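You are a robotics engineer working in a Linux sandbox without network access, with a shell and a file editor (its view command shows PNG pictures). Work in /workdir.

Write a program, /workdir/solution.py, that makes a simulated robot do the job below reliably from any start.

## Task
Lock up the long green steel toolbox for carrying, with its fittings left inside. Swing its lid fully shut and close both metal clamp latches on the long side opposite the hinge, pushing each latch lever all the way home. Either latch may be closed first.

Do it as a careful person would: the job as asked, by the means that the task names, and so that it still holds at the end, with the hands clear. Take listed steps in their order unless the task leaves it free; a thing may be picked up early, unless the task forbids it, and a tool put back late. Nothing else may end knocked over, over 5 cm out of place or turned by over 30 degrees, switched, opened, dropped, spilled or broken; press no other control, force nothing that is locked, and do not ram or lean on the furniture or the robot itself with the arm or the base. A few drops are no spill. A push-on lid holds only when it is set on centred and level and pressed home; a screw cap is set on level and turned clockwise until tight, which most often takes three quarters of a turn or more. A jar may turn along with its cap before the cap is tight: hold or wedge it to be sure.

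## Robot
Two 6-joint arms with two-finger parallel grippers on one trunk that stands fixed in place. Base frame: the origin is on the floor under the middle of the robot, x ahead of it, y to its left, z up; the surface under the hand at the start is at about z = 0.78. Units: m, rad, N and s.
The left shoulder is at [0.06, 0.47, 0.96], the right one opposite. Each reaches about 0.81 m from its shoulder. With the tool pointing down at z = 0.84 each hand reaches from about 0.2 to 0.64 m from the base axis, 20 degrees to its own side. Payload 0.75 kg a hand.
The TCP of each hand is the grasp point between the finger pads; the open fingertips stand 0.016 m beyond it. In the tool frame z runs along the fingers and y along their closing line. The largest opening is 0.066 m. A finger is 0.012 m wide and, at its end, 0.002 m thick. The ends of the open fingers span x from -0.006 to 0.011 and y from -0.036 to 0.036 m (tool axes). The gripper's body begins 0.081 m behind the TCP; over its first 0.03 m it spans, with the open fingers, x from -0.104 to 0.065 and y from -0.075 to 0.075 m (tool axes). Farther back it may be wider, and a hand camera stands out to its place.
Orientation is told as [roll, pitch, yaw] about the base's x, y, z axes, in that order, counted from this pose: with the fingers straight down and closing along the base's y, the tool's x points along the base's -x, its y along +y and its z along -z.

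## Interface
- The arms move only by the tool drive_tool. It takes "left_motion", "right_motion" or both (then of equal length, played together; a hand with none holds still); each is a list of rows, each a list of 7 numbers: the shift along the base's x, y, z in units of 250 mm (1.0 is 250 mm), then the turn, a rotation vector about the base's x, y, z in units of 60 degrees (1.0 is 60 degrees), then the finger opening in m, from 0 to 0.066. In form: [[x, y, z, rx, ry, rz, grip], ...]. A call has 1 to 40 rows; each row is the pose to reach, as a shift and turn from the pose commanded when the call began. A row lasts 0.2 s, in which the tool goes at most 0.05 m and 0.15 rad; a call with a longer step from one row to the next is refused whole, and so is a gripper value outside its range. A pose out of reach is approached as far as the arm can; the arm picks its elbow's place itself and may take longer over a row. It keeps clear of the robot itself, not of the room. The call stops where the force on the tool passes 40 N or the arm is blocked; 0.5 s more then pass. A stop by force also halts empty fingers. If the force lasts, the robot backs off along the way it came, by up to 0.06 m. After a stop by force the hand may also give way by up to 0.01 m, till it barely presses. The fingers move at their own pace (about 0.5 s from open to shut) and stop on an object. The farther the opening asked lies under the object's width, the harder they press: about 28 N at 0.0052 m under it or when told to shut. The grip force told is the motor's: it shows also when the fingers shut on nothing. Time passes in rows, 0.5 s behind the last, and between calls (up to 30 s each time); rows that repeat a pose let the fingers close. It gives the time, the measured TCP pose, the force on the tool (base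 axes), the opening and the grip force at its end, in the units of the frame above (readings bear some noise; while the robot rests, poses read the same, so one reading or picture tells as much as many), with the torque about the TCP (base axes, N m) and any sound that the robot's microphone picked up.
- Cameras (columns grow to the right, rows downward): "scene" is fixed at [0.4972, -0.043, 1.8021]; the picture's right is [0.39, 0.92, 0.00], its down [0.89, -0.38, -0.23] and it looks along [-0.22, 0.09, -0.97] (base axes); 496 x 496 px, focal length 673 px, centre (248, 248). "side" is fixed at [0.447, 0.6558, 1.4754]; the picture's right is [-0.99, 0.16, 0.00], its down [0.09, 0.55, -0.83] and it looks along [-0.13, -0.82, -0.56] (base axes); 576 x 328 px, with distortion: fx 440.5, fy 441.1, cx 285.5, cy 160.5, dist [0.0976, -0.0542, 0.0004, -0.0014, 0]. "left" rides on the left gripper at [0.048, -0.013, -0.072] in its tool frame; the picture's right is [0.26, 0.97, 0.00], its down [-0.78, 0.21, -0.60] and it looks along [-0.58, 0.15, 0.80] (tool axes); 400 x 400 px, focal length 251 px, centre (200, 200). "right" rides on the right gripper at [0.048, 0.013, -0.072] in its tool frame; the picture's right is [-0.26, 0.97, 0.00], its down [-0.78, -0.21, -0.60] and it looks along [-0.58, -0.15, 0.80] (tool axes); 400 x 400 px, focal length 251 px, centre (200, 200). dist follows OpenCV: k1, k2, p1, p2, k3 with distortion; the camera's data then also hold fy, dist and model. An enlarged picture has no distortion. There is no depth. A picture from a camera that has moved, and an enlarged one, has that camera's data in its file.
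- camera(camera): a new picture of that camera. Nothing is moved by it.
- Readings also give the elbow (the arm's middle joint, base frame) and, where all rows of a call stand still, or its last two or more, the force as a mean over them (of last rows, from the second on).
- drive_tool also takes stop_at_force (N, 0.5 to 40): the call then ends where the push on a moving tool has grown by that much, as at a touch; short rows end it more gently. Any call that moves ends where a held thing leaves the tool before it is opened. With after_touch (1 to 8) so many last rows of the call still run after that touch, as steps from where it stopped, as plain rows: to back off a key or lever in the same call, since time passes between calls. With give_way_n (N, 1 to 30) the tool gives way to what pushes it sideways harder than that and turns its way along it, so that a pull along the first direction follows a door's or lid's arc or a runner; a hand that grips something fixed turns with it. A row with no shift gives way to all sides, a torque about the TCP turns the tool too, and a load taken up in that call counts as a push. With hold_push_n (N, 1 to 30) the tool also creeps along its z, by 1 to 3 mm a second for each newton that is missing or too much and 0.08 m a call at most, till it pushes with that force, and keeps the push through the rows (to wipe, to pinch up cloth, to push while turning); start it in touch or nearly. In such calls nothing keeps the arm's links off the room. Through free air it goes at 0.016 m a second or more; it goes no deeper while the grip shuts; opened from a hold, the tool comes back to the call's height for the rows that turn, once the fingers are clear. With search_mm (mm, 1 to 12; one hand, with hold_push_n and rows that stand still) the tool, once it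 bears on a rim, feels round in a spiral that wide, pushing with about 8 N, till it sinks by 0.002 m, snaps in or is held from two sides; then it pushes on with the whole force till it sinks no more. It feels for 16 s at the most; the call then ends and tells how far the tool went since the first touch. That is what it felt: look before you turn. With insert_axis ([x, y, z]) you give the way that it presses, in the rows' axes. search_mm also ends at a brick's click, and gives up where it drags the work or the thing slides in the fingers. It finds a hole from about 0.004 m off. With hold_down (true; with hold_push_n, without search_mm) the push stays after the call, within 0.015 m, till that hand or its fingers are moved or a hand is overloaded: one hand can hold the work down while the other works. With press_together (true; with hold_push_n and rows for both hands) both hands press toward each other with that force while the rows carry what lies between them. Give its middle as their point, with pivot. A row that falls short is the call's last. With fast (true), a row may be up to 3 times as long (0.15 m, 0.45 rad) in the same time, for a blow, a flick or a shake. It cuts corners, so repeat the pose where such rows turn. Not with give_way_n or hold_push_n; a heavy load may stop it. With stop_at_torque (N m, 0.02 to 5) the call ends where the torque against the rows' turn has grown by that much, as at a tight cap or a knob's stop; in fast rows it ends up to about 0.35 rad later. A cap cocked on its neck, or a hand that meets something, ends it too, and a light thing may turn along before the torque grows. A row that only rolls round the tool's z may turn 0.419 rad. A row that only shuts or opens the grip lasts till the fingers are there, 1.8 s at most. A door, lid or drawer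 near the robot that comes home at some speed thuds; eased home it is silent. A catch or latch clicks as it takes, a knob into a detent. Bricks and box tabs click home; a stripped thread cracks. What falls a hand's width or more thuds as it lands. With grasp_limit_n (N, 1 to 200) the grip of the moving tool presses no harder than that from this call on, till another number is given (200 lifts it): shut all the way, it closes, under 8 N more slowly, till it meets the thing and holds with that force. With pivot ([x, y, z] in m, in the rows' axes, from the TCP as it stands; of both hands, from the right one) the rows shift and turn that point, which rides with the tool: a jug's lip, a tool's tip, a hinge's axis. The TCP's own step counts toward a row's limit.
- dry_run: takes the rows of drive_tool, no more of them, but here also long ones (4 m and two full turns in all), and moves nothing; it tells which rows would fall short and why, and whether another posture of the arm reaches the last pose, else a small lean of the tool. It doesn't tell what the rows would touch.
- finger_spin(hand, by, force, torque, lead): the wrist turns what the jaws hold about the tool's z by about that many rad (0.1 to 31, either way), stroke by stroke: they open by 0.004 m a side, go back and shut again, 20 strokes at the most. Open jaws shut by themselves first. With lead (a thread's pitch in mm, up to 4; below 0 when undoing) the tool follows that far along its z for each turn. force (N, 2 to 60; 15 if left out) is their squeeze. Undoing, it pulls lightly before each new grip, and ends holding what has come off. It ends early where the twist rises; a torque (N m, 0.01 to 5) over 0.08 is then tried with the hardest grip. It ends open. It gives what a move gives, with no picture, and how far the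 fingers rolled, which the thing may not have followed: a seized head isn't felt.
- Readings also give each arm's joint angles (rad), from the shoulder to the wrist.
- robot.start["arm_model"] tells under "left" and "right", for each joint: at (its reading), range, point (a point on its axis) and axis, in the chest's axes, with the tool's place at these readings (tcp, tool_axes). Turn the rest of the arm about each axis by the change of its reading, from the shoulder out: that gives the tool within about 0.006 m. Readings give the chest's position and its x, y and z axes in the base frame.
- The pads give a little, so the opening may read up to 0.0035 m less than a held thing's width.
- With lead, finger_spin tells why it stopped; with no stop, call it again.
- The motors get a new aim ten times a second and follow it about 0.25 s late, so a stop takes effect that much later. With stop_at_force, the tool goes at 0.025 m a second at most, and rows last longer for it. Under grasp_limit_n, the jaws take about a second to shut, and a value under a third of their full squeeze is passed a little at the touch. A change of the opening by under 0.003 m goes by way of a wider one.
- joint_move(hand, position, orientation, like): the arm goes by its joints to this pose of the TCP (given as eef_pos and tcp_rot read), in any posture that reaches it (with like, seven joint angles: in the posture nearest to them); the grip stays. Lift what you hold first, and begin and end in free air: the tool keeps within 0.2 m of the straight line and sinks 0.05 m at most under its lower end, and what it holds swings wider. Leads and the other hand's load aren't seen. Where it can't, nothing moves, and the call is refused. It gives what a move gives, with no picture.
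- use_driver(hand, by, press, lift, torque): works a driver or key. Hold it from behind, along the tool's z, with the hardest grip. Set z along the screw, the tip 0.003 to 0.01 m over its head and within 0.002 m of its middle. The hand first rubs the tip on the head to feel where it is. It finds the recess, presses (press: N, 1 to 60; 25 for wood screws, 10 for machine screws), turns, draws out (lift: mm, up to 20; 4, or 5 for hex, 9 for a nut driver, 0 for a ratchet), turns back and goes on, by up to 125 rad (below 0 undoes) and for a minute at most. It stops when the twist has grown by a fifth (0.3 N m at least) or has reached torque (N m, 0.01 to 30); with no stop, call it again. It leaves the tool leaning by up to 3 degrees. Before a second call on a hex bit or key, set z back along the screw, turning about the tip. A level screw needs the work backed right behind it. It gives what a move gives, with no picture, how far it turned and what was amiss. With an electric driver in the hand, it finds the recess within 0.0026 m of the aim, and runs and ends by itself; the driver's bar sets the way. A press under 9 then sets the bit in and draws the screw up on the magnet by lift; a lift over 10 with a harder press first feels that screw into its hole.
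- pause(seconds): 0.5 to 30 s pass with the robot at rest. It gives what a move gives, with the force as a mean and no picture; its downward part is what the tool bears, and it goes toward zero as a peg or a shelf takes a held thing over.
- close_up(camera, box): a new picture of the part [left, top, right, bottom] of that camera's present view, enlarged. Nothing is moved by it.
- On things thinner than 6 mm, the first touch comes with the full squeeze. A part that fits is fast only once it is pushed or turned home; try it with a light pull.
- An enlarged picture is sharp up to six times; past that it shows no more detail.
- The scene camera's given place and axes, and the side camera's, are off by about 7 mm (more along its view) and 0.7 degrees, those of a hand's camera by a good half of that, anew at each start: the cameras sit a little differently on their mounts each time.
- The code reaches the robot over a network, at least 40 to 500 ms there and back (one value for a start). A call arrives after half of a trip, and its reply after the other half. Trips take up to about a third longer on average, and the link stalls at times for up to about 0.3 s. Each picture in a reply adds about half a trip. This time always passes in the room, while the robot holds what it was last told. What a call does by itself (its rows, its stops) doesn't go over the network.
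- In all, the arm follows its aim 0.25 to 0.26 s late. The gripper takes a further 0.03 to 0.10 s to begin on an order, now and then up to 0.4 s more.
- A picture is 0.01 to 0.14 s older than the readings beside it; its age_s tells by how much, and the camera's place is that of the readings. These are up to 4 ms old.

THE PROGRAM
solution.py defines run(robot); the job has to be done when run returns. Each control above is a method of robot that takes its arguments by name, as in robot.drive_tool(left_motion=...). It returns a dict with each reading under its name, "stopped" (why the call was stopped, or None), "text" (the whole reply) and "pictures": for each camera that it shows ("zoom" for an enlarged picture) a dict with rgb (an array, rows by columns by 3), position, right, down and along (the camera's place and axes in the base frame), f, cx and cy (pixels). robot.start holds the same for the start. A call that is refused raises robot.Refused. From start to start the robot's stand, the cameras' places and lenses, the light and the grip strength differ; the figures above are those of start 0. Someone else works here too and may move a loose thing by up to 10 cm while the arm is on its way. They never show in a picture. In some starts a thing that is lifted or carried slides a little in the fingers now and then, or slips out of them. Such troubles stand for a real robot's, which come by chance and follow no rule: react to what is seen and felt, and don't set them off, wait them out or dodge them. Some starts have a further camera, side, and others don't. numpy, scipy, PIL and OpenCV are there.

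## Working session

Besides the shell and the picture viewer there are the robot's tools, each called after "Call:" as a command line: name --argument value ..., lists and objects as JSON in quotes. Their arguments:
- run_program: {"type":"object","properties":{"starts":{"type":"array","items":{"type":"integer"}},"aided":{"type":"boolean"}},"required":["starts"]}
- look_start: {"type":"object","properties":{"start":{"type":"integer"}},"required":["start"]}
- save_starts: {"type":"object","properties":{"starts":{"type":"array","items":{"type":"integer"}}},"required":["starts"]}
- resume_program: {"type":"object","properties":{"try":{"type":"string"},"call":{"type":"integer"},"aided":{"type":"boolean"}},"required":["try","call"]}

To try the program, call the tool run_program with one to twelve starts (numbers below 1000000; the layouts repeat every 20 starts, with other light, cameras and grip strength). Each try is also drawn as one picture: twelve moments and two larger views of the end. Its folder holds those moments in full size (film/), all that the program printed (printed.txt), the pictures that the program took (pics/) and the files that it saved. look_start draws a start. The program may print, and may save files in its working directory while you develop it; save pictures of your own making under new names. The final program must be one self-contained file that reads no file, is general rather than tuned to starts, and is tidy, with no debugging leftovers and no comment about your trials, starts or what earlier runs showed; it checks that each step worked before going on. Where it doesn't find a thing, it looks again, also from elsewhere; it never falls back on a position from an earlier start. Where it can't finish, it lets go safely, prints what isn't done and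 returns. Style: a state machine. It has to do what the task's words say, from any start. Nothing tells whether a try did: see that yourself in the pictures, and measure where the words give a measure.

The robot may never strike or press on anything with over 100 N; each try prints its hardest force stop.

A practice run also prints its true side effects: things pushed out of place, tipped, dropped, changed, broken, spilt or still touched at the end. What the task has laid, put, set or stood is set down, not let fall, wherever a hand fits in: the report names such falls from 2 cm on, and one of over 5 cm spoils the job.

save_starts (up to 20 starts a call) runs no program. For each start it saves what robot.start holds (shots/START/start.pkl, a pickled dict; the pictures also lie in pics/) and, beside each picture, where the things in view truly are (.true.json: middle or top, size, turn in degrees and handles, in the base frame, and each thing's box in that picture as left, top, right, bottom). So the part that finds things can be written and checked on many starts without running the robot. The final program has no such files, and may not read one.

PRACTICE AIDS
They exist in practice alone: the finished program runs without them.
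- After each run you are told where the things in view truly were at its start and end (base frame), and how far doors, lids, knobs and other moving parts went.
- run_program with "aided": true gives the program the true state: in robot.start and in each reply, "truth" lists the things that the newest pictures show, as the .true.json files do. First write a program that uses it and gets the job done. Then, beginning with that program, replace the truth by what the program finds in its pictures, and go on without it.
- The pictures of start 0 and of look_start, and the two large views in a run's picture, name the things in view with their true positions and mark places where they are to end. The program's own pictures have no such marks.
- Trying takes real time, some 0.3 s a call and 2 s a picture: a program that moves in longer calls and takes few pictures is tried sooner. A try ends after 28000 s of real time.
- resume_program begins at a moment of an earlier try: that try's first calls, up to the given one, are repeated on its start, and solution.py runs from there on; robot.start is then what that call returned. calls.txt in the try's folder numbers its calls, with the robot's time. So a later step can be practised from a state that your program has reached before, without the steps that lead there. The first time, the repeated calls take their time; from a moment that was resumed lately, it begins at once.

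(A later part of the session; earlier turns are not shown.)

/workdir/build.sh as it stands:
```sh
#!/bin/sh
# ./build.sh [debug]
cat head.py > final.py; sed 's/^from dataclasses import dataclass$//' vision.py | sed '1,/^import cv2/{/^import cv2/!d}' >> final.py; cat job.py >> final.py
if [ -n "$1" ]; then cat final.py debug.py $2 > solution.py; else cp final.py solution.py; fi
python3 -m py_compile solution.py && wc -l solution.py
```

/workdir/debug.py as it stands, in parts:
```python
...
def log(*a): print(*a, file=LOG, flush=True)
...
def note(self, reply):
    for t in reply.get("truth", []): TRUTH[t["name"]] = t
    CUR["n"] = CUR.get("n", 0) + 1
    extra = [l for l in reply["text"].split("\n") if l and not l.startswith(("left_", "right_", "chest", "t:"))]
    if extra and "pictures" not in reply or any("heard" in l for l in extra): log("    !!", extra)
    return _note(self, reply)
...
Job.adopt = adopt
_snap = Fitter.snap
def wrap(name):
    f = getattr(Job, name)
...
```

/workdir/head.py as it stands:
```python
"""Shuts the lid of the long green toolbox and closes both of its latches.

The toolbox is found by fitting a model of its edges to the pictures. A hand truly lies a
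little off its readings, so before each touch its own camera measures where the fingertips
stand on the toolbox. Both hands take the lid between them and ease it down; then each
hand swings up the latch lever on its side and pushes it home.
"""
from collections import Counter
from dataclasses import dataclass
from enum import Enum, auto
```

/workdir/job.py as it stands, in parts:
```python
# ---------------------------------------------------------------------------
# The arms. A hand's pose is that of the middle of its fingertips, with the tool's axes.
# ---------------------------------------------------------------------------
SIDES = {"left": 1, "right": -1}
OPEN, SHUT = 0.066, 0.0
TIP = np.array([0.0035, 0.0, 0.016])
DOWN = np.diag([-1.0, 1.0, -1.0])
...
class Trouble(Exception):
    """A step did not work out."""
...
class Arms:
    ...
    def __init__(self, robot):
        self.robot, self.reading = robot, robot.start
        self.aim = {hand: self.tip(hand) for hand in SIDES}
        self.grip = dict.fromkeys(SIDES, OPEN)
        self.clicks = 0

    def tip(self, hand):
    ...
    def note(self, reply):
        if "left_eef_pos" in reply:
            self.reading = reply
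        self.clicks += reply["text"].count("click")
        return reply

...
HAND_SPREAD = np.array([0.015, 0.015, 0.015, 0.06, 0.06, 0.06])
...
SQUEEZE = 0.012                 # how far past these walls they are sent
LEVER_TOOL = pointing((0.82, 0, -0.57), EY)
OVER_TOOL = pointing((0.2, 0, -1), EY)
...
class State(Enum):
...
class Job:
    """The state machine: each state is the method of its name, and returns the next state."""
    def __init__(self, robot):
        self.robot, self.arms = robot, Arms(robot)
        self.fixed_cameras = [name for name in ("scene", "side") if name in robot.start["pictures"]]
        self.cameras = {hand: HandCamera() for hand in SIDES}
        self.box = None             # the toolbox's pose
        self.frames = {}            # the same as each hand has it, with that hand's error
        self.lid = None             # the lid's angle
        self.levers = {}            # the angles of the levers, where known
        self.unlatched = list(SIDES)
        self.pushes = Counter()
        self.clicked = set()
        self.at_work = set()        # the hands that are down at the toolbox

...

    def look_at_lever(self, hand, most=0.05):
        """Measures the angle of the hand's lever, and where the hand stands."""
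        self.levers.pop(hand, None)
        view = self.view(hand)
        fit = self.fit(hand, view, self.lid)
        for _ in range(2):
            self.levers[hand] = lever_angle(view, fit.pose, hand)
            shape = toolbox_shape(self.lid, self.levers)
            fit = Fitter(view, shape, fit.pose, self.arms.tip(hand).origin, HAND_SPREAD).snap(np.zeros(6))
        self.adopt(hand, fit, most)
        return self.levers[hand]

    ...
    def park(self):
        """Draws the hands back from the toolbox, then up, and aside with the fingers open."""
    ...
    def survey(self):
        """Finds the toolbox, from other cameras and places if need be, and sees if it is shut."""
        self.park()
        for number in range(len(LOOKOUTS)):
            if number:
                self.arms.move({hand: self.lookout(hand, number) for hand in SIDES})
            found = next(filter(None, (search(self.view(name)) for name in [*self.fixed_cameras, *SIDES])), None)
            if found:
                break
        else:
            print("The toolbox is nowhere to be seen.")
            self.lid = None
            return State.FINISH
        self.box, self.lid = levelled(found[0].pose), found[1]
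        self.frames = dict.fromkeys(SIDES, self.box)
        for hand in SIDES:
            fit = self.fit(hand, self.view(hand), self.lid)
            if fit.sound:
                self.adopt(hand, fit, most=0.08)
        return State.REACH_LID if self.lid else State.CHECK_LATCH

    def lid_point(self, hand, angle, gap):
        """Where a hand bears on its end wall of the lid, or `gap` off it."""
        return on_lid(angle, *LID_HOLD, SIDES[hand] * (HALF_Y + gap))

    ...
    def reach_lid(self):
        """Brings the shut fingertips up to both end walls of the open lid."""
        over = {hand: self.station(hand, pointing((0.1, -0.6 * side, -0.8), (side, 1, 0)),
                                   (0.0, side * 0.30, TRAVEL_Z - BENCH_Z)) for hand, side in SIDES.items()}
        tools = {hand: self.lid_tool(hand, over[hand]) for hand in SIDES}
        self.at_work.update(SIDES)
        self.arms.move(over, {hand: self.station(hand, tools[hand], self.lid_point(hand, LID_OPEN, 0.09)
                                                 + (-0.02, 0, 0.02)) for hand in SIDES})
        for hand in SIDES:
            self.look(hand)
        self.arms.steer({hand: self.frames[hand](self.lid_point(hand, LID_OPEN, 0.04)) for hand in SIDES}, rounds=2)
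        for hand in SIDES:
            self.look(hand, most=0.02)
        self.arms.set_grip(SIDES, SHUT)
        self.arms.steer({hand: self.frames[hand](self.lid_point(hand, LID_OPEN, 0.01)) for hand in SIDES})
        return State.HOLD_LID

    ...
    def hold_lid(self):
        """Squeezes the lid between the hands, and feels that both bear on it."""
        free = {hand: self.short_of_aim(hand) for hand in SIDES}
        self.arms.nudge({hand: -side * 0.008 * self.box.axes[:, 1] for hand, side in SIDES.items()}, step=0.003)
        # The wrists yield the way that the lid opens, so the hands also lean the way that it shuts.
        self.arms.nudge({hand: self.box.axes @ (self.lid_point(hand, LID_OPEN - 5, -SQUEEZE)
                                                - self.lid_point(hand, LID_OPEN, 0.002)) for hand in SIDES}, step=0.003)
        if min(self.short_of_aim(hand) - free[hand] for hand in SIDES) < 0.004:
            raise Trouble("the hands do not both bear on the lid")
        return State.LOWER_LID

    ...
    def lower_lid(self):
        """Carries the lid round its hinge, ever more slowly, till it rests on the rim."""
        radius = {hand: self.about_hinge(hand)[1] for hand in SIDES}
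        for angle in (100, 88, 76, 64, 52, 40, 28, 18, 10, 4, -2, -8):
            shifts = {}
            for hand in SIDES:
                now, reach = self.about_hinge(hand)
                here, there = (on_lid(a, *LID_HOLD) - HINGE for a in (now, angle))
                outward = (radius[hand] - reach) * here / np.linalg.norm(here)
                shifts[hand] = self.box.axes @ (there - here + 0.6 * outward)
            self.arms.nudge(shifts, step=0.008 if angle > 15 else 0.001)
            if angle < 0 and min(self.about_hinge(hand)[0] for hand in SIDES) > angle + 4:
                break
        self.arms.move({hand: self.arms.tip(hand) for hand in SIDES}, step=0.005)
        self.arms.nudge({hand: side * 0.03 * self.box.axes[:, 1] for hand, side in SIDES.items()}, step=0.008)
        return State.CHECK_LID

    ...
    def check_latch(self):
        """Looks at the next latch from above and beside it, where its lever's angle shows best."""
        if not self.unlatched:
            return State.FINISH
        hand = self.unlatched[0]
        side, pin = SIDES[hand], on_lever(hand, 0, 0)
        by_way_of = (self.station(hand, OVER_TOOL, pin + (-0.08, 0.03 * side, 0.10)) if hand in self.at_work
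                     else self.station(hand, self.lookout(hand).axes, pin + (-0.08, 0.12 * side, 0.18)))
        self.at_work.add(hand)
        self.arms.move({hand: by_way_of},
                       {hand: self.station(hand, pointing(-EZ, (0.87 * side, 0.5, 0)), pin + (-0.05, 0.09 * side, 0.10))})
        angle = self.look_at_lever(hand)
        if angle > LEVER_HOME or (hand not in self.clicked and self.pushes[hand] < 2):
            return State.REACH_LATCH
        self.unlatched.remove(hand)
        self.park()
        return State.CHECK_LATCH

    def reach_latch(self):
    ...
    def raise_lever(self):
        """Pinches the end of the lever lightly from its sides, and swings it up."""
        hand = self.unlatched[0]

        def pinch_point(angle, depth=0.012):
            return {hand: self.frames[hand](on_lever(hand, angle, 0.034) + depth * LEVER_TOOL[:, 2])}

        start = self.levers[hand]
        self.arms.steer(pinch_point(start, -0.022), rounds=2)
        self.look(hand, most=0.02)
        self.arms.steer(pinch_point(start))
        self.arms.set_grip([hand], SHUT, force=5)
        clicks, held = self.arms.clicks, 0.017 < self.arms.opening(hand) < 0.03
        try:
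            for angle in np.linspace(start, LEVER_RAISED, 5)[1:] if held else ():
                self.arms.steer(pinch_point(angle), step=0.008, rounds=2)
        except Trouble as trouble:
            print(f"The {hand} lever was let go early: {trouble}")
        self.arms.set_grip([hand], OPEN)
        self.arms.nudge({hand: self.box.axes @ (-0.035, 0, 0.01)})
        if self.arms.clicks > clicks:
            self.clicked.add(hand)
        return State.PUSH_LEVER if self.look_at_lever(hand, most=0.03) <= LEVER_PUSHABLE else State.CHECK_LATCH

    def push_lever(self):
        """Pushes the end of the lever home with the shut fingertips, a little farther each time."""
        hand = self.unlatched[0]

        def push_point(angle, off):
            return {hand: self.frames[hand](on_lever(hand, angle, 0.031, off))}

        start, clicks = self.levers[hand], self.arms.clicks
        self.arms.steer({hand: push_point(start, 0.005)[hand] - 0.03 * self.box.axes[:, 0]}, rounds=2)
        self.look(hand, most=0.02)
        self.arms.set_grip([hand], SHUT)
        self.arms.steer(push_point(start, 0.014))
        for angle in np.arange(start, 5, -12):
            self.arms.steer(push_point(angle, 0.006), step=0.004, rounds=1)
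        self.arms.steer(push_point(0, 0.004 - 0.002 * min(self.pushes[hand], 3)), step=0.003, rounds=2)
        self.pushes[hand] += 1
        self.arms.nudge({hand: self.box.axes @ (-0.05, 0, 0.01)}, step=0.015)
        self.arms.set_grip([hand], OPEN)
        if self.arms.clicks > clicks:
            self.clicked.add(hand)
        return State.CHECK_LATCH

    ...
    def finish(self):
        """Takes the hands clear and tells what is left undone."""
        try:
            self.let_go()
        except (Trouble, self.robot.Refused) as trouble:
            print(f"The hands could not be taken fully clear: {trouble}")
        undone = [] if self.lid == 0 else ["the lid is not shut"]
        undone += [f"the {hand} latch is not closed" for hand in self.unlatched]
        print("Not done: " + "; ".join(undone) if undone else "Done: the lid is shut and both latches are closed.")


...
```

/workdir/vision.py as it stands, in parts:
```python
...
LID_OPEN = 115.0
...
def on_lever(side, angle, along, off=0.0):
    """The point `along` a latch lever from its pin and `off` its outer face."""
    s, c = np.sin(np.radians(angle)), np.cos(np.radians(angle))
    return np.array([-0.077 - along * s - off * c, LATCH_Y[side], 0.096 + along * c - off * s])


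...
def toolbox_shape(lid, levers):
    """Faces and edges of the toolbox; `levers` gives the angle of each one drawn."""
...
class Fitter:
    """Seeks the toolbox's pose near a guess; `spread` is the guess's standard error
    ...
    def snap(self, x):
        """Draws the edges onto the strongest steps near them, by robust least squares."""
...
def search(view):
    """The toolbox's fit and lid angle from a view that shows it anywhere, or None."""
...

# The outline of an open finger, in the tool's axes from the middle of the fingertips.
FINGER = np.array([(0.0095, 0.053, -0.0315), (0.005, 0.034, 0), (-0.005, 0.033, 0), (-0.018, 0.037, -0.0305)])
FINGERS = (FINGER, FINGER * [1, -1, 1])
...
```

```bash
cd /workdir && cat runs/009_start6/log.txt | sed 's/  */ /g; s/\[ /[/g' | cut -c1-250
```

```text
== survey (call 0) 
 #1 t=2.2 n=8 l:[281. 297.5 1111. ] lag[1. -2.5 1. ] g66 r:[281.1 -299.5 1112.6] lag[1.1 0.5 2.6] g66 lid=115.0 L=110.0 R=110.0 box=[0.45, 0.05, 0.836],0.0,0
 #3 look left score 219 sup 0.95 change [3.5 1.9 3.3] origin [460.5 47.9 783.3] rot [3.3 -3.5 1.4] levers {} cal 0.71 lid=115.0 L=110.0 R=110.0 box=[0.45, 0.05, 0.836],0.0,0
 #4 look right score 139 sup 0.89 change [-10. 9.1 14.8] origin [447.1 55.1 794.8] rot [2. 2.7 0.8] levers {} cal 0.77 lid=115.0 L=110.0 R=110.0 box=[0.45, 0.05, 0.836],0.0,0
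 box [457. 46. 780.] 0.3 lid 115.0
== reach_lid (call 4) lid=115.0 L=110.0 R=110.0 box=[0.45, 0.05, 0.836],0.0,0
 can_reach left True
 can_reach right True
 #7 t=20.9 n=14 l:[117.6 277.1 219.1] lag[-4.1 0.1 3.8] g66 r:[117.3 -277.2 221.7] lag[-4.4 -0.2 6.3] g66 lid=115.0 L=110.0 R=110.0 box=[0.45, 0.05, 0.836],0.0,0
 #8 look left score 60 sup 0.91 change [-22.4 -16.9 -18.5] origin [438.1 30.9 764.8] rot [4.1 1.7 -2.2] levers {} cal 0.71 lid=115.0 L=110.0 R=110.0 box=[0.45, 0.05, 0.836],0.0,0
 #9 look right score 80 sup 0.74 change [7.8 -7.4 -6.8] origin [454.9 47.7 788.1] rot [0.7 -0.6 -1.7] levers {} cal 0.77 lid=115.0 L=110.0 R=110.0 box=[0.45, 0.05, 0.836],0.0,0
 #10 t=27.4 n=7 l:[143.5 229.3 196.5] lag[-2.4 2.4 4.9] g66 r:[141.2 -231.7 189.9] lag[-4.9 -4.9 0.9] g66 lid=115.0 L=110.0 R=110.0 box=[0.45, 0.05, 0.836],0.0,0
 #11 t=28.4 n=1 l:[142.6 227.6 194.4] lag[-1.5 3. 3.9] g66 r:[142.7 -227.3 194.1] lag[-4. -5.2 -0.3] g66 lid=115.0 L=110.0 R=110.0 box=[0.45, 0.05, 0.836],0.0,0
 #12 look left score 72 sup 0.91 change [-3.1 0.4 2.4] origin [435. 31.4 767.2] rot [4. 1.3 -2.8] levers {} cal 0.71 lid=115.0 L=110.0 R=110.0 box=[0.45, 0.05, 0.836],0.0,0
 #13 look right score 83 sup 0.91 change [-2.7 -5.1 -1.8] origin [452.2 42.6 786.3] rot [0.7 0.6 -2. ] levers {} cal 0.77 lid=115.0 L=110.0 R=110.0 box=[0.45, 0.05, 0.836],0.0,0
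 #14 t=33.8 n=1 l:[144.8 226.8 190. ] lag[-2.5 2.7 2. ] g0 r:[146. -221.8 196.4] lag[-3.4 -4.7 0.1] g0 lid=115.0 L=110.0 R=110.0 box=[0.45, 0.05, 0.836],0.0,0
 #15 t=35.1 n=3 l:[140.1 197.5 188.4] lag[-4.1 3.1 -4.9] g0 r:[140.5 -197.4 194.5] lag[-4.6 -5.2 -0.7] g0 lid=115.0 L=110.0 R=110.0 box=[0.45, 0.05, 0.836],0.0,0
 #16 t=36.1 n=1 l:[141.1 196.8 189.8] lag[-4.7 2.9 -10.5] g0 r:[141.8 -196.8 196.4] lag[-4.5 -5. 0.4] g0 lid=115.0 L=110.0 R=110.0 box=[0.45, 0.05, 0.836],0.0,0
 #17 t=37.0 n=1 l:[142.2 196.7 191.4] lag[-4.3 2.6 -14.4] g0 r:[142.1 -196.6 196.9] lag[-4.2 -4.6 1.9] g0 lid=115.0 L=110.0 R=110.0 box=[0.45, 0.05, 0.836],0.0,0
== hold_lid (call 17) lid=115.0 L=110.0 R=110.0 box=[0.45, 0.05, 0.836],0.0,0
 #18 t=38.3 n=3 l:[144. 194.5 192.6] lag[-2.5 8.4 -13.3] g0 r:[144.1 -192.6 195.4] lag[-2.2 -8.5 0.5] g0 lid=115.0 L=110.0 R=110.0 box=[0.45, 0.05, 0.836],0.0,0
 #19 t=40.3 n=6 l:[147.9 194. 192. ] lag[8.8 21.9 -19.6] g0 r:[147.7 -192.7 194.1] lag[9.1 -22.5 -6.6] g0 lid=115.0 L=110.0 R=110.0 box=[0.451, 0.05, 0.837],0.0,1
== lower_lid (call 19) lid=115.0 L=110.0 R=110.0 box=[0.451, 0.05, 0.837],0.0,1
 #20 t=42.0 n=5 l:[121.7 195.2 206.6] lag[11.6 23.2 -24.7] g0 r:[124.8 -192.1 204.9] lag[14. -22. -14.4] g0 lid=103.3 L=110.0 R=110.0 box=[0.449, 0.05, 0.836],0.0,0
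 #21 t=43.6 n=4 l:[97. 195.2 217.1] lag[12.1 23.2 -25.7] g0 r:[98.4 -192.6 214.1] lag[15.6 -22.4 -19.3] g0 lid=89.4 L=110.0 R=110.0 box=[0.449, 0.049, 0.836],0.0,0
 #22 t=45.1 n=4 l:[74.3 194.9 222.2] lag[12.5 22.9 -24.8] g0 r:[74.5 -193.4 217. ] lag[16.2 -23.2 -23.5] g0 lid=77.4 L=110.0 R=110.0 box=[0.45, 0.049, 0.836],0.0,0
 #23 t=46.4 n=3 l:[51.5 194.6 223.8] lag[12.8 22.6 -21.3] g0 r:[51.5 -194. 218.3] lag[16.6 -23.8 -24.2] g0 lid=68.3 L=110.0 R=110.0 box=[0.448, 0.048, 0.837],0.0,1
 #24 t=48.0 n=4 l:[29.7 194.4 218.9] lag[13.7 22.5 -17.2] g0 r:[29.7 -194.2 213.9] lag[17.2 -24. -23.9] g0 lid=60.9 L=110.0 R=110.0 box=[0.439, 0.047, 0.836],-1.0,0
 #25 t=49.5 n=4 l:[8.8 194.1 211.4] lag[14.2 22.2 -10. ] g0 r:[9. -194.1 206.8] lag[17.5 -23.9 -20.4] g0 lid=50.6 L=110.0 R=110.0 box=[0.437, 0.047, 0.836],-1.0,0
 #26 t=51.0 n=4 l:[-10.5 193.4 199.1] lag[13.7 21.4 -0.8] g0 r:[-10. -194.3 194.9] lag[17.2 -24.1 -14.8] g0 lid=39.7 L=110.0 R=110.0 box=[0.437, 0.047, 0.836],-1.0,0
 #27 t=52.5 n=4 l:[-23. 192.8 183.8] lag[13.6 20.9 8. ] g0 r:[-25. -194.1 180. ] lag[15. -23.9 -9.4] g0 lid=29.1 L=110.0 R=110.0 box=[0.439, 0.047, 0.836],-2.0,0
 #28 t=58.3 n=25 l:[-30.8 190.8 163.5] lag[13.4 18.8 10.6] g0 r:[-33.4 -194.5 165.6] lag[12.8 -24.4 -5. ] g0 lid=19.7 L=110.0 R=110.0 box=[0.442, 0.046, 0.836],-1.0,0
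 #29 t=62.2 n=16 l:[-35.9 189.7 146.2] lag[11.4 17.7 7.9] g0 r:[-35.8 -195.1 149.9] lag[12.9 -25. -4.9] g0 lid=10.7 L=110.0 R=110.0 box=[0.446, 0.045, 0.836],-1.0,0
 #30 t=65.5 n=13 l:[-37.1 189.9 134.9] lag[10.9 17.9 5.7] g0 r:[-38. -195. 138.3] lag[12.6 -24.9 -4.3] g0 lid=4.5 L=110.0 R=110.0 box=[0.448, 0.046, 0.836],-1.0,0
 #31 t=68.9 n=13 l:[-37.9 189.5 126.8] lag[10.9 17.5 7. ] g0 r:[-39.4 -194.8 129.5] lag[12.6 -24.7 -0.8] g0 lid=-0.0 L=110.0 R=110.0 box=[0.449, 0.046, 0.836],-1.0,0
 #32 t=70.8 n=6 l:[-42.5 191.6 124.1] lag[-4.6 2. -2.7] g0 r:[-44.2 -196.6 126. ] lag[-4.8 -1.8 -3.5] g0 lid=-0.0 L=110.0 R=110.0 box=[0.449, 0.046, 0.836],-1.0,0
 #33 t=72.4 n=4 l:[-40.8 220.7 121.9] lag[-2.9 1.2 -4.9] g0 r:[-42.4 -226.6 124.3] lag[-2.9 -1.8 -5.1] g0 lid=-0.0 L=110.0 R=110.0 box=[0.449, 0.046, 0.836],-1.0,0
== check_lid (call 33) lid=-0.0 L=110.0 R=110.0 box=[0.449, 0.046, 0.836],-1.0,0
 #34 t=73.8 n=3 l:[-59.2 261. 174.6] lag[-1.3 1.5 -2.1] g0 r:[-60.9 -266.1 177.3] lag[-1.4 -1.3 -2.2] g0 lid=-0.0 L=110.0 R=110.0 box=[0.449, 0.046, 0.836],-1.0,0
 #35 t=75.2 n=1 l:[-59.8 261.2 175.5] lag[-1.9 1.6 -1.3] g66 r:[-61.7 -267.2 177.3] lag[-2.3 -2.4 -2.2] g66 lid=-0.0 L=110.0 R=110.0 box=[0.449, 0.046, 0.836],-1.0,0
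== survey (call 37) lid=-0.0 L=110.0 R=110.0 box=[0.449, 0.046, 0.836],-1.0,0
 #38 t=82.1 n=8 l:[-105.6 303.7 323.9] lag[-2.8 2.9 1.1] g66 r:[-106.5 -310.3 308.1] lag[-2.6 -4.3 4.4] g66 lid=-0.0 L=110.0 R=110.0 box=[0.449, 0.046, 0.836],-1.0,0
 #39 t=84.6 n=9 l:[-155.9 271.6 345.8] lag[-2.5 2.1 3. ] g66 r:[-176.4 -345. 329.9] lag[-2.2 -3.5 6.2] g66 lid=-0.0 L=110.0 R=110.0 box=[0.449, 0.046, 0.836],-1.0,0
 #41 look left score 112 sup 0.88 change [-5.3 11.1 -0.2] origin [450.4 53.7 779.8] rot [1.8 -5.3 0.9] levers {} cal 0.71 lid=-0.0 L=110.0 R=110.0 box=[0.449, 0.046, 0.836],-1.0,0
 #42 look right score 55 sup 0.76 change [-9.8 -3.5 -0.3] origin [445.9 39.1 779.7] rot [4.2 0.8 1.5] levers {} cal 0.77 lid=-0.0 L=110.0 R=110.0 box=[0.449, 0.046, 0.836],-1.0,0
 box [455.7 42.6 780. ] -0.6 lid 0.0
== check_latch (call 42) lid=-0.0 L=110.0 R=110.0 box=[0.449, 0.046, 0.836],-1.0,0
 #43 t=96.7 n=7 l:[-129. 178.1 203.4] lag[-1.9 3.2 7.4] g66 lid=-0.0 L=110.0 R=110.0 box=[0.449, 0.046, 0.836],-1.0,0
 #44 look left score 183 sup 0.85 change [0.6 -10.1 -1.8] origin [451. 43.6 778. ] rot [3.1 -5.4 -0.2] levers {'left': 110.0} cal 0.79 lid=-0.0 L=110.0 R=110.0 box=[0.449, 0.046, 0.836],-1.0,0
== reach_latch (call 44) lid=-0.0 L=110.0 R=110.0 box=[0.449, 0.046, 0.836],-1.0,0
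 #45 t=107.7 n=17 l:[-163.9 86.2 127.9] lag[-1.9 1.2 6.9] g66 lid=-0.0 L=110.0 R=110.0 box=[0.449, 0.046, 0.836],-1.0,0
 #46 look left score 148 sup 0.83 change [-6.9 -21.9 7.3] origin [444.1 21.8 785.3] rot [-1.9 -3.6 -6. ] levers {'left': 110.0} cal 0.79 lid=-0.0 L=110.0 R=110.0 box=[0.449, 0.046, 0.836],-1.0,0
== raise_lever (call 46) lid=-0.0 L=110.0 R=110.0 box=[0.449, 0.046, 0.836],-1.0,0
 #47 t=112.6 n=4 l:[-129.4 90.9 93.8] lag[-4.2 7.1 3.7] g66 lid=-0.0 L=110.0 R=110.0 box=[0.449, 0.046, 0.836],-1.0,0
 #48 t=113.5 n=1 l:[-126.2 83.6 96.3] lag[-3.5 5.7 3. ] g66 lid=-0.0 L=110.0 R=110.0 box=[0.449, 0.046, 0.836],-1.0,0
 #49 look left score 187 sup 0.82 change [-2. -1.2 -0.3] origin [442.1 20.6 784.9] rot [-2. -3.7 -5.9] levers {'left': 110.0} cal 0.79 lid=-0.0 L=110.0 R=110.0 box=[0.449, 0.046, 0.836],-1.0,0
 #50 t=117.7 n=3 l:[-100.2 85.9 77.5] lag[-4.5 6.6 3. ] g66 lid=-0.0 L=110.0 R=110.0 box=[0.449, 0.046, 0.836],-1.0,0
 #51 t=121.4 n=1 l:[-98.2 84.7 76.7] lag[-2.6 5.3 2.2] g24 lid=-0.0 L=110.0 R=110.0 box=[0.449, 0.045, 0.836],-1.0,0
 #52 t=122.5 n=2 l:[-100.2 84.9 77.9] lag[-1.6 5.1 -9.3] g24 lid=-0.0 L=105.4 R=110.0 box=[0.449, 0.045, 0.836],-1.0,0
 #53 t=123.7 n=2 l:[-102.7 85.4 85.8] lag[-3.1 5.6 -13. ] g24 lid=-0.0 L=88.5 R=110.0 box=[0.449, 0.046, 0.836],-1.0,0
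 #54 t=125.0 n=3 l:[-100.4 85.9 98.9] lag[-4.7 6.5 -15.4] g24 lid=-0.0 L=60.7 R=110.0 box=[0.449, 0.046, 0.836],-1.0,0
 #55 t=125.9 n=1 l:[-99.8 86. 99.9] lag[-5.6 7.5 -16.8] g23 lid=-0.0 L=58.8 R=110.0 box=[0.449, 0.046, 0.836],-1.0,0
 #56 t=127.6 n=2 l:[-92.3 87. 109.1] lag[-5.3 9.5 -19.4] g21 lid=-0.0 L=28.4 R=110.0 box=[0.449, 0.045, 0.836],-1.0,0
 #57 t=128.5 n=1 l:[-91.4 84.8 114.6] lag[-4.1 9.3 -16.4] g7 lid=-0.0 L=19.6 R=110.0 box=[0.449, 0.045, 0.836],-1.0,0
 #58 t=129.8 n=1 l:[-91.6 84.5 114.3] lag[-0.2 -0.3 -0.3] g66 lid=-0.0 L=14.6 R=110.0 box=[0.449, 0.045, 0.836],-1.0,0
 #59 t=130.9 n=2 l:[-124.5 83. 116.4] lag[1.9 -1.9 -8.2] g66 lid=-0.0 L=14.6 R=110.0 box=[0.449, 0.045, 0.836],-1.0,0
 #60 look left score 169 sup 0.86 change [0.7 1.3 -0.7] origin [442.8 21.9 784.2] rot [-1.7 -4.8 -6.1] levers {'left': 10.0} cal 0.79 lid=-0.0 L=14.6 R=110.0 box=[0.449, 0.045, 0.836],-1.0,0
== push_lever (call 60) lid=-0.0 L=14.6 R=110.0 box=[0.449, 0.045, 0.836],-1.0,0
 #61 t=139.7 n=2 l:[-119.8 87.7 124.2] lag[-0.6 0.9 -9.7] g66 lid=-0.0 L=14.6 R=110.0 box=[0.449, 0.045, 0.836],-1.0,0
 #62 t=140.7 n=1 l:[-117.9 87.9 125.1] lag[-1.1 3.8 -10.2] g66 lid=-0.0 L=14.6 R=110.0 box=[0.449, 0.045, 0.836],-1.0,0
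 #63 look left score 156 sup 0.88 change [0.6 0.4 2.4] origin [443.4 22.2 786.6] rot [-1.5 -3.8 -6.8] levers {'left': 10.0} cal 0.79 lid=-0.0 L=14.6 R=110.0 box=[0.449, 0.045, 0.836],-1.0,0
 #64 t=146.1 n=1 l:[-118. 84.7 124.3] lag[-0.6 1. -8.6] g0 lid=-0.0 L=14.6 R=110.0 box=[0.449, 0.045, 0.836],-1.0,0
 #65 t=147.2 n=2 l:[-98.2 86.8 129.7] lag[-2.6 2.8 -3. ] g0 lid=-0.0 L=14.6 R=110.0 box=[0.449, 0.045, 0.836],-1.0,0
 #66 t=148.1 n=1 l:[-95.5 84.5 130. ] lag[-2. 2.3 2.9] g0 lid=-0.0 L=14.6 R=110.0 box=[0.449, 0.045, 0.836],-1.0,0
 #67 t=149.0 n=1 l:[-94.7 82.4 126.3] lag[-0.5 -0.3 5.1] g0 lid=-0.0 L=13.4 R=110.0 box=[0.449, 0.045, 0.836],-1.0,0
 !! ["left joints allow a turn about the tool's z of: [5.061, -1.047]", 'heard: click']
 #68 t=150.2 n=2 l:[-88.5 84.2 125.6] lag[-0.7 -1.1 5.2] g0 lid=-0.0 L=0.1 R=110.0 box=[0.449, 0.045, 0.836],-1.0,0
 #69 t=151.5 n=3 l:[-85.1 84.9 125.1] lag[-4.9 -1.2 3.3] g0 lid=-0.0 L=-0.0 R=110.0 box=[0.449, 0.045, 0.836],-1.0,0
 #70 t=152.6 n=2 l:[-82.2 85.6 125.2] lag[-6. -0.6 1.5] g0 lid=-0.0 L=-0.0 R=110.0 box=[0.451, 0.046, 0.836],-1.0,0
 #71 t=154.2 n=4 l:[-123.4 83.9 126. ] lag[2.7 -2.4 -7.7] g0 lid=-0.0 L=0.0 R=110.0 box=[0.451, 0.046, 0.836],-1.0,0
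 #72 t=155.5 n=1 l:[-125.4 85. 126. ] lag[0.7 -1.2 -7.7] g66 lid=-0.0 L=0.0 R=110.0 box=[0.451, 0.046, 0.836],-1.0,0
== check_latch (call 72) lid=-0.0 L=0.0 R=110.0 box=[0.451, 0.046, 0.836],-1.0,0
 #73 t=159.6 n=17 l:[-128.5 173.6 195.5] lag[-1.5 -1.3 -0.5] g66 lid=-0.0 L=0.0 R=110.0 box=[0.451, 0.046, 0.836],-1.0,0
 #74 look left score 214 sup 0.91 change [12.1 22.8 -9.6] origin [455.5 45.1 777. ] rot [2.6 -5.5 -0.7] levers {'left': 0.0} cal 0.79 lid=-0.0 L=0.0 R=110.0 box=[0.451, 0.046, 0.836],-1.0,0
 #75 t=171.4 n=5 l:[-156.6 146.4 303.4] lag[3. -4. -9.6] g66 lid=-0.0 L=0.0 R=110.0 box=[0.451, 0.046, 0.836],-1.0,0
 #76 t=172.9 n=4 l:[-173. 245.9 333.5] lag[5.2 -7.2 0.4] g66 r:[-163.5 -343.4 338.1] lag[-1.2 -2.5 7.8] g66 lid=-0.0 L=0.0 R=110.0 box=[0.451, 0.046, 0.836],-1.0,0
== check_latch (call 76) lid=-0.0 L=0.0 R=110.0 box=[0.451, 0.046, 0.836],-1.0,0
 #77 t=175.7 n=10 r:[-130.6 -167.1 206.3] lag[-3.6 -2. 10.3] g66 lid=-0.0 L=0.0 R=110.0 box=[0.451, 0.046, 0.836],-1.0,0
 #78 look right score 203 sup 0.84 change [-2.1 13.4 2.9] origin [443.8 52.5 782.6] rot [1.7 0.6 -0.7] levers {'left': 0.0, 'right': 110.0} cal 0.77 lid=-0.0 L=0.0 R=110.0 box=[0.451, 0.046, 0.836],-1.0,0
== reach_latch (call 78) lid=-0.0 L=0.0 R=110.0 box=[0.451, 0.046, 0.836],-1.0,0
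 #79 t=191.4 n=17 r:[-163.2 -78. 129.3] lag[-1.2 -3. 8.3] g66 lid=-0.0 L=0.0 R=110.0 box=[0.451, 0.046, 0.836],-1.0,0
 #80 look right score 173 sup 0.86 change [6.1 -9.3 -5.4] origin [449.9 43.3 777.2] rot [-0.1 2.3 -0.1] levers {'left': 0.0, 'right': 110.0} cal 0.77 lid=-0.0 L=0.0 R=110.0 box=[0.451, 0.046, 0.836],-1.0,0
== raise_lever (call 80) lid=-0.0 L=0.0 R=110.0 box=[0.451, 0.046, 0.836],-1.0,0
 #81 t=198.7 n=5 r:[-129.4 -74.8 98.1] lag[-3.6 -2.8 9.4] g66 lid=-0.0 L=0.0 R=110.0 box=[0.451, 0.046, 0.836],-1.0,0
 #82 t=199.7 n=1 r:[-126.9 -75.5 96.1] lag[-3.5 -3.3 8.6] g66 lid=-0.0 L=0.0 R=110.0 box=[0.451, 0.046, 0.836],-1.0,0
 #83 look right score 159 sup 0.82 change [0.5 -0.1 0.6] origin [450.4 43.2 777.8] rot [0.4 2.1 -0.6] levers {'left': 0.0, 'right': 110.0} cal 0.77 lid=-0.0 L=0.0 R=110.0 box=[0.451, 0.046, 0.836],-1.0,0
 #84 t=205.1 n=3 r:[-100.5 -79.1 74.1] lag[-5. -7.4 5.1] g66 lid=-0.0 L=0.0 R=110.0 box=[0.451, 0.046, 0.836],-1.0,0
 #85 t=206.1 n=1 r:[-98.7 -73.7 77.6] lag[-4.5 -6.1 5.2] g66 lid=-0.0 L=0.0 R=110.0 box=[0.451, 0.046, 0.836],-1.0,0
 #86 t=210.5 n=1 r:[-96.6 -74.9 77.2] lag[-2.4 -7.3 4.8] g24 lid=-0.0 L=0.0 R=110.0 box=[0.451, 0.046, 0.836],-1.0,0
 #87 t=212.2 n=2 r:[-98.8 -75.1 77.8] lag[-0.1 -7.4 -6.9] g24 lid=-0.0 L=0.0 R=106.9 box=[0.451, 0.046, 0.836],-1.0,0
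 #88 t=213.3 n=2 r:[-102.6 -75.3 84.1] lag[-1.6 -7.6 -12.2] g24 lid=-0.0 L=0.0 R=91.7 box=[0.451, 0.046, 0.836],-1.0,0
 #89 t=214.7 n=3 r:[-102.3 -75.3 96.4] lag[-5. -7.9 -17.1] g24 lid=-0.0 L=0.0 R=66.7 box=[0.451, 0.046, 0.836],-1.0,0
 #90 t=215.6 n=1 r:[-100.2 -75.3 100.9] lag[-6.3 -8.2 -17.5] g24 lid=-0.0 L=0.0 R=57.0 box=[0.451, 0.046, 0.836],-1.0,0
 #91 t=216.7 n=2 r:[-91.5 -75.4 110.2] lag[-5.3 -8.5 -19. ] g24 lid=-0.0 L=0.0 R=26.7 box=[0.451, 0.046, 0.836],-1.0,0
 #92 t=217.6 n=1 r:[-91.6 -75.3 111.3] lag[-4.3 -8.8 -19.3] g24 lid=-0.0 L=0.0 R=25.3 box=[0.451, 0.046, 0.836],-1.0,0
 !! ["right joints allow a turn about the tool's z of: [1.047, -4.887]", 'heard: click', 'stopped in row 2 (right hand): the held thing left the tool; the commanded pose is now the measured one']
 #93 t=219.4 n=2 r:[-83.3 -76.3 119.4] lag[-4.5 -10.1 -19.1] g22 lid=-0.0 L=0.0 R=-0.0 box=[0.451, 0.046, 0.836],-1.0,0
 #94 t=220.9 n=1 r:[-83.5 -76.7 119.1] lag[-0.1 -0.4 -0.3] g66 lid=-0.0 L=0.0 R=0.0 box=[0.451, 0.046, 0.836],-1.0,0
 #95 t=222.0 n=2 r:[-115.8 -74.9 118.8] lag[2.6 1.3 -10.6] g66 lid=-0.0 L=0.0 R=0.0 box=[0.451, 0.046, 0.836],-1.0,0
 #96 look right score 192 sup 0.92 change [-1.6 0.9 -0.8] origin [448.8 44. 777. ] rot [0.1 2.2 0.3] levers {'left': 0.0, 'right': 10.0} cal 0.77 lid=-0.0 L=0.0 R=0.0 box=[0.451, 0.046, 0.836],-1.0,0
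== push_lever (call 96) lid=-0.0 L=0.0 R=0.0 box=[0.451, 0.046, 0.836],-1.0,0
 #97 t=233.1 n=1 r:[-117.7 -77.8 122.9] lag[2.2 -1.4 -13.3] g66 lid=-0.0 L=0.0 R=0.0 box=[0.451, 0.046, 0.836],-1.0,0
 #98 t=234.0 n=1 r:[-118.6 -76. 126.5] lag[0.9 -2.4 -12.5] g66 lid=-0.0 L=0.0 R=0.0 box=[0.451, 0.046, 0.836],-1.0,0
 #99 look right score 189 sup 0.90 change [-0.3 -0.2 0.1] origin [448.5 43.9 777.1] rot [0.2 2.3 0.6] levers {'left': 0.0, 'right': 10.0} cal 0.77 lid=-0.0 L=0.0 R=0.0 box=[0.451, 0.046, 0.836],-1.0,0
 #100 t=240.4 n=1 r:[-118.4 -74.6 129.4] lag[0.8 -1.1 -9.5] g0 lid=-0.0 L=0.0 R=0.0 box=[0.451, 0.046, 0.836],-1.0,0
 #101 t=241.5 n=2 r:[-98.9 -75.3 133.1] lag[-1.9 -1.4 -0.5] g0 lid=-0.0 L=0.0 R=0.0 box=[0.451, 0.046, 0.836],-1.0,0
 #102 t=242.4 n=1 r:[-96.5 -73. 130.8] lag[-2.2 0.6 6.3] g0 lid=-0.0 L=0.0 R=0.0 box=[0.451, 0.046, 0.836],-1.0,0
 #103 t=243.4 n=1 r:[-94.8 -72.3 126.8] lag[-0.8 3.3 9. ] g0 lid=-0.0 L=0.0 R=0.0 box=[0.451, 0.046, 0.836],-1.0,0
 #104 t=244.5 n=2 r:[-88.3 -75.1 124.9] lag[-0.9 3.2 8.3] g0 lid=-0.0 L=0.0 R=0.0 box=[0.451, 0.046, 0.836],-1.0,0
 #105 t=245.8 n=3 r:[-83.1 -77.6 124. ] lag[-3. 0.6 5.3] g0 lid=-0.0 L=0.0 R=-0.0 box=[0.451, 0.046, 0.836],-1.0,0
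 #106 t=246.9 n=2 r:[-83. -75.6 124.4] lag[-5. 0. 2.7] g0 lid=-0.0 L=0.0 R=-0.0 box=[0.451, 0.046, 0.836],-1.0,0
 #107 t=248.5 n=4 r:[-126.1 -74.2 121.9] lag[1.9 1.4 -9.8] g0 lid=-0.0 L=0.0 R=0.0 box=[0.451, 0.046, 0.836],-1.0,0
 #108 t=249.8 n=1 r:[-126.7 -75.4 121.9] lag[1.2 0.1 -9.8] g66 lid=-0.0 L=0.0 R=0.0 box=[0.451, 0.046, 0.836],-1.0,0
== check_latch (call 108) lid=-0.0 L=0.0 R=0.0 box=[0.451, 0.046, 0.836],-1.0,0
 #109 t=253.9 n=17 r:[-127.8 -163.1 189.9] lag[-0.8 1.9 -6.1] g66 lid=-0.0 L=0.0 R=0.0 box=[0.451, 0.046, 0.836],-1.0,0
 #110 look right score 205 sup 0.87 change [-3.6 8.4 4.5] origin [444.9 52.2 781.6] rot [2.1 0.9 -0.7] levers {'left': 0.0, 'right': 0.0} cal 0.77 lid=-0.0 L=0.0 R=0.0 box=[0.451, 0.046, 0.836],-1.0,0
 #111 t=263.5 n=5 r:[-139.7 -166.1 298.2] lag[3.2 4.6 -10.2] g66 lid=-0.0 L=0.0 R=0.0 box=[0.451, 0.046, 0.836],-1.0,0
 #112 t=265.6 n=7 l:[-175.6 250.1 334.3] lag[2.6 -3. 1.2] g66 r:[-156. -346.5 332.8] lag[5.2 7.4 4.4] g66 lid=-0.0 L=0.0 R=0.0 box=[0.451, 0.046, 0.836],-1.0,0
== check_latch (call 112) lid=-0.0 L=0.0 R=0.0 box=[0.451, 0.046, 0.836],-1.0,0
== finish (call 112) lid=-0.0 L=0.0 R=0.0 box=[0.451, 0.046, 0.836],-1.0,0
 #113 t=266.6 n=1 l:[-175.6 250.1 334.3] lag[2.6 -3. 1.2] g66 r:[-156.4 -347.5 332.4] lag[4.8 6.4 4. ] g66 lid=-0.0 L=0.0 R=0.0 box=[0.451, 0.046, 0.836],-1.0,0
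```

View /workdir/runs/009_start6/film.png

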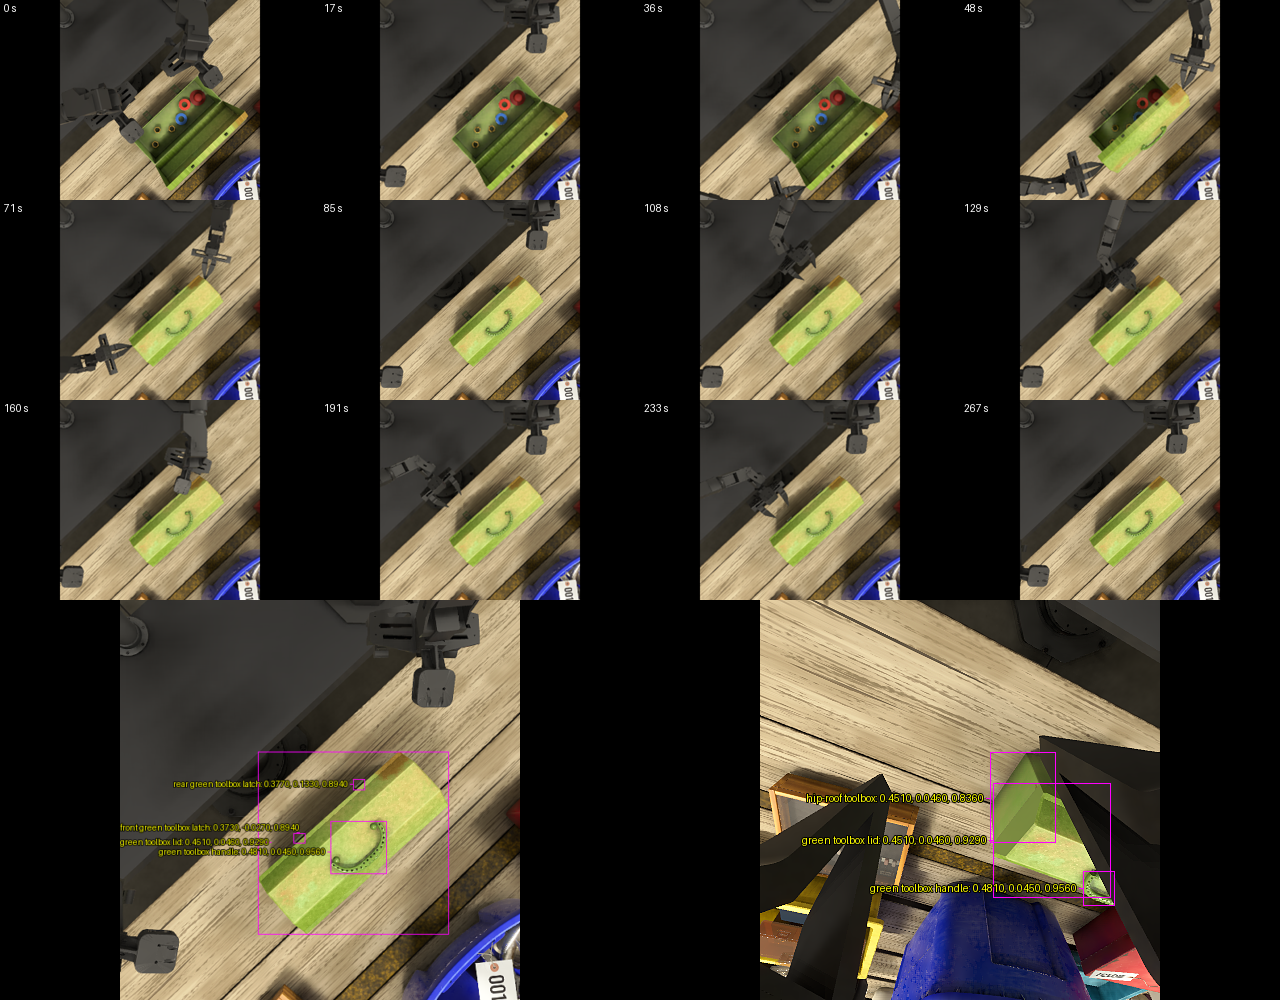

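```bash
cd /workdir && python3 - <<'EOF'
v=open('vision.py').read()
v=v.replace("""# The outline of an open finger, in the tool's axes from the middle of the fingertips.
FINGER = np.array([(0.0095, 0.053, -0.0315), (0.005, 0.034, 0), (-0.005, 0.033, 0), (-0.018, 0.037, -0.0305)])""",
"""# The outline of an open finger, in the tool's axes from the hand's tip.
FINGER = np.array([(0.019, 0.053, -0.0315), (0.0145, 0.034, 0.0),
                   (0.0045, 0.033, 0.0), (-0.0085, 0.037, -0.0305)])""")
open('vision.py','w').write(v)
s=open('job.py').read()
def rep(a,b):
    global s
    assert s.count(a)==1,(s.count(a),a)
    s=s.replace(a,b)
rep("# The arms. A hand's pose is that of the middle of its fingertips, with the tool's axes.","# The arms. A hand's pose is that of its tip, the fingertips' leading edge, with the tool's axes.")
rep("TIP = np.array([0.0035, 0.0, 0.016])","TIP = np.array([-0.006, 0.0, 0.016])")
rep("        self.clicks = 0\n","        self.heard_click = False\n")
rep("""self.clicks += reply["text"].count("click")""","""self.heard_click |= "click" in reply["text"]""")
rep("        self.clicked = set()\n","")
rep("        self.levers = {} ","        self.lid_shut = False       # whether its seam has been seen closed\n        self.levers = {} ")
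rep("            self.lid = None\n","")
rep("        return State.REACH_LID if self.lid else State.CHECK_LATCH","        self.lid_shut &= self.lid == 0\n        return State.CHECK_LATCH if self.lid_shut else State.REACH_LID")
rep("self.lid_point(hand, LID_OPEN, 0.09)","self.lid_point(hand, self.lid, 0.09)")
rep("self.lid_point(hand, LID_OPEN, 0.04)","self.lid_point(hand, self.lid, 0.04)")
rep("self.lid_point(hand, LID_OPEN, 0.01)","self.lid_point(hand, self.lid, 0.008)")
rep("""-side * 0.008 * self.box""","""-side * 0.006 * self.box""")
rep("""self.lid_point(hand, LID_OPEN - 5, -SQUEEZE)
                                                - self.lid_point(hand, LID_OPEN, 0.002))""","""self.lid_point(hand, self.lid - 8, -SQUEEZE)
                                                - self.lid_point(hand, self.lid, 0.002))""")
rep("for angle in (100, 88, 76, 64, 52, 40, 28, 18, 10, 4, -2, -8):","for angle in (stage for stage in LID_STAGES if stage < self.lid):")
rep("LEVER_TOOL = ","LID_STAGES = (100, 88, 76, 64, 52, 40, 28, 18, 10, 4, -2, -8)\nLEVER_TOOL = ")
rep("""        for hand in SIDES:
            view = self.view(hand)
            fit = self.fit(hand, view, 0.0)
            ajar = Fitter(view, toolbox_shape(4.0, self.levers), fit.pose, self.arms.tip(hand).origin, HAND_SPREAD)
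            if not fit.sound or ajar.snap(np.zeros(6)).score > fit.score:
                raise Trouble("the lid is not seen to be shut")
        return State.SURVEY
""","""        self.lid_shut = any(self.sees_lid_shut(hand) for hand in SIDES)
        if not self.lid_shut:
            raise Trouble("the lid is not seen to be shut")
        return State.SURVEY
""")
rep("""    def look_at_lever(self""","""    def refit(self, hand, view, fit, lid):
        \"\"\"A fit drawn up anew, for another angle of the lid or of the levers.\"\"\"
        shape, tip = toolbox_shape(lid, self.levers), self.arms.tip(hand).origin
        return Fitter(view, shape, fit.pose, tip, HAND_SPREAD).snap(np.zeros(6))

    def sees_lid_shut(self, hand):
        view = self.view(hand)
        fit = self.fit(hand, view, 0.0)
        return fit.sound and all(self.refit(hand, view, fit, ajar).score < fit.score for ajar in (3.0, 8.0))

    def look_at_lever(self""")
rep("""            shape = toolbox_shape(self.lid, self.levers)
            fit = Fitter(view, shape, fit.pose, self.arms.tip(hand).origin, HAND_SPREAD).snap(np.zeros(6))
""","""            fit = self.refit(hand, view, fit, self.lid)
""")
rep("(hand not in self.clicked and self.pushes[hand] < 2)","(not self.arms.heard_click and self.pushes[hand] < 2)")
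rep("        self.unlatched.remove(hand)\n        self.park()\n","        self.unlatched.remove(hand)\n        self.park()\n        self.arms.heard_click = False\n")
rep("""def pinch_point(angle, depth=0.012):
            return {hand: self.frames[hand](on_lever(hand, angle, 0.034) + depth""","""def pinch_point(angle, depth=0.005):
            return {hand: self.frames[hand](on_lever(hand, angle, 0.026) + depth""")
rep("pinch_point(start, -0.022)","pinch_point(start, -0.028)")
rep("clicks, held = self.arms.clicks, 0.017 <","held = 0.017 <")
s=s.replace("""        if self.arms.clicks > clicks:
            self.clicked.add(hand)
""","")
rep("start, clicks = self.levers[hand], self.arms.clicks","start = self.levers[hand]")
rep("on_lever(hand, angle, 0.031, off)","on_lever(hand, angle, 0.036, off)")
rep("push_point(start, 0.005)[hand] - 0.03","push_point(start, 0.002)[hand] - 0.03")
rep("push_point(start, 0.014)","push_point(start, 0.012)")
rep("push_point(angle, 0.006)","push_point(angle, 0.003)")
rep("push_point(0, 0.004 - 0.002","push_point(0, 0.002 - 0.002")
rep("""undone = [] if self.lid == 0 else""","""undone = [] if self.lid_shut else""")
open('job.py','w').write(s)
d=open('debug.py').read()
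d=d.replace("_snap = Fitter.snap\n","""_refit = Job.refit
def refit(self, hand, view, fit, lid):
    r = _refit(self, hand, view, fit, lid)
    if lid: log(f"  ajar {hand} {lid}: shut {fit.score:.0f}/{fit.support:.2f} ajar {r.score:.0f}")
    return r
Job.refit = refit
""").replace('''"chest", "t:"))]''','''"chest", "t:", "left joints", "right joints"))]''')
open('debug.py','w').write(d)
EOF
cat > summ.py <<'EOF'
import sys,re,glob,numpy as np
for d in sorted(glob.glob(f'runs/{sys.argv[1]}_start*'),key=lambda x:int(x.split('start')[1])):
    try: L=open(d+'/log.txt').read().split('\n')
    except FileNotFoundError: print(d,'no log');continue
    st=[l.split()[1] for l in L if l.startswith('==')]
    ab={'survey':'S','reach_lid':'Rl','hold_lid':'H','lower_lid':'Lo','check_lid':'Cl','check_latch':'C','reach_latch':'R','raise_lever':'U','push_lever':'P','recover':'REC','finish':'F'}
    looks=[(float(m[1]),float(m[2]),np.linalg.norm([float(x) for x in m[3].split()])) for l in L for m in [re.search(r'score (\d+) sup ([\d.]+) change \[(.*?)\]',l)] if m]
    box=[[float(x) for x in m[1].split(',')]+[float(m[2]),float(m[3])] for l in L for m in [re.search(r'box=\[(.*?)\],([-\d.]+),([\d.]+)',l)] if m]
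    ev=[];cur=''
    for l in L:
        if l.startswith('=='): cur=ab[l.split()[1]]
        if '!!' in l or 'EXC' in l: ev.append(cur+':'+re.sub(r"[\[\]'!]|heard: |; the commanded.*","",l).strip()[:70])
    lv=[]
    for i,l in enumerate(L):
        m=re.search(r"look (\w+) .*levers \{(.*?)\}.*? L=(\S+) R=(\S+)",l)
        n=re.search(r"look (\w+) .*levers \{(.*?)\}",l)
        if n and i+1<len(L) and L[i+1].startswith(('== push','== reach_latch')) or n and any(x.startswith('== check_latch') for x in L[max(0,i-3):i]):
            a=re.search(n[1]+r"': ([\d.]+)",n[2])
            if a: lv.append(f"{n[1][0]}{float(a[1]):.0f}"+(f"/{float(m[3 if m[1]=='left' else 4]):.0f}" if m else ''))
    aj=[re.sub(r'.*shut ','',l).replace(' ajar ','>') for l in L if 'ajar' in l and '3.0' in l]
    s=f"{d[5:]}: {' '.join(ab[x] for x in st)} | min score {min(x[0] for x in looks):.0f} sup {min(x[1] for x in looks):.2f} maxchg {max(x[2] for x in looks):.0f} | lev {' '.join(lv)} | ajar {aj}"
    if box:
        b=np.array(box);s+=f" | boxmax {np.abs(b[:,:2]-b[0,:2]).max(0)*1000} end {((b[-1,:2]-b[0,:2])*1000).round()} yaw {np.abs(b[:,3]).max():.0f} tilt {b[:,4].max():.0f}"
    print(s,'|',ev)
EOF
./build.sh debug
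```

```text
880 solution.py
```

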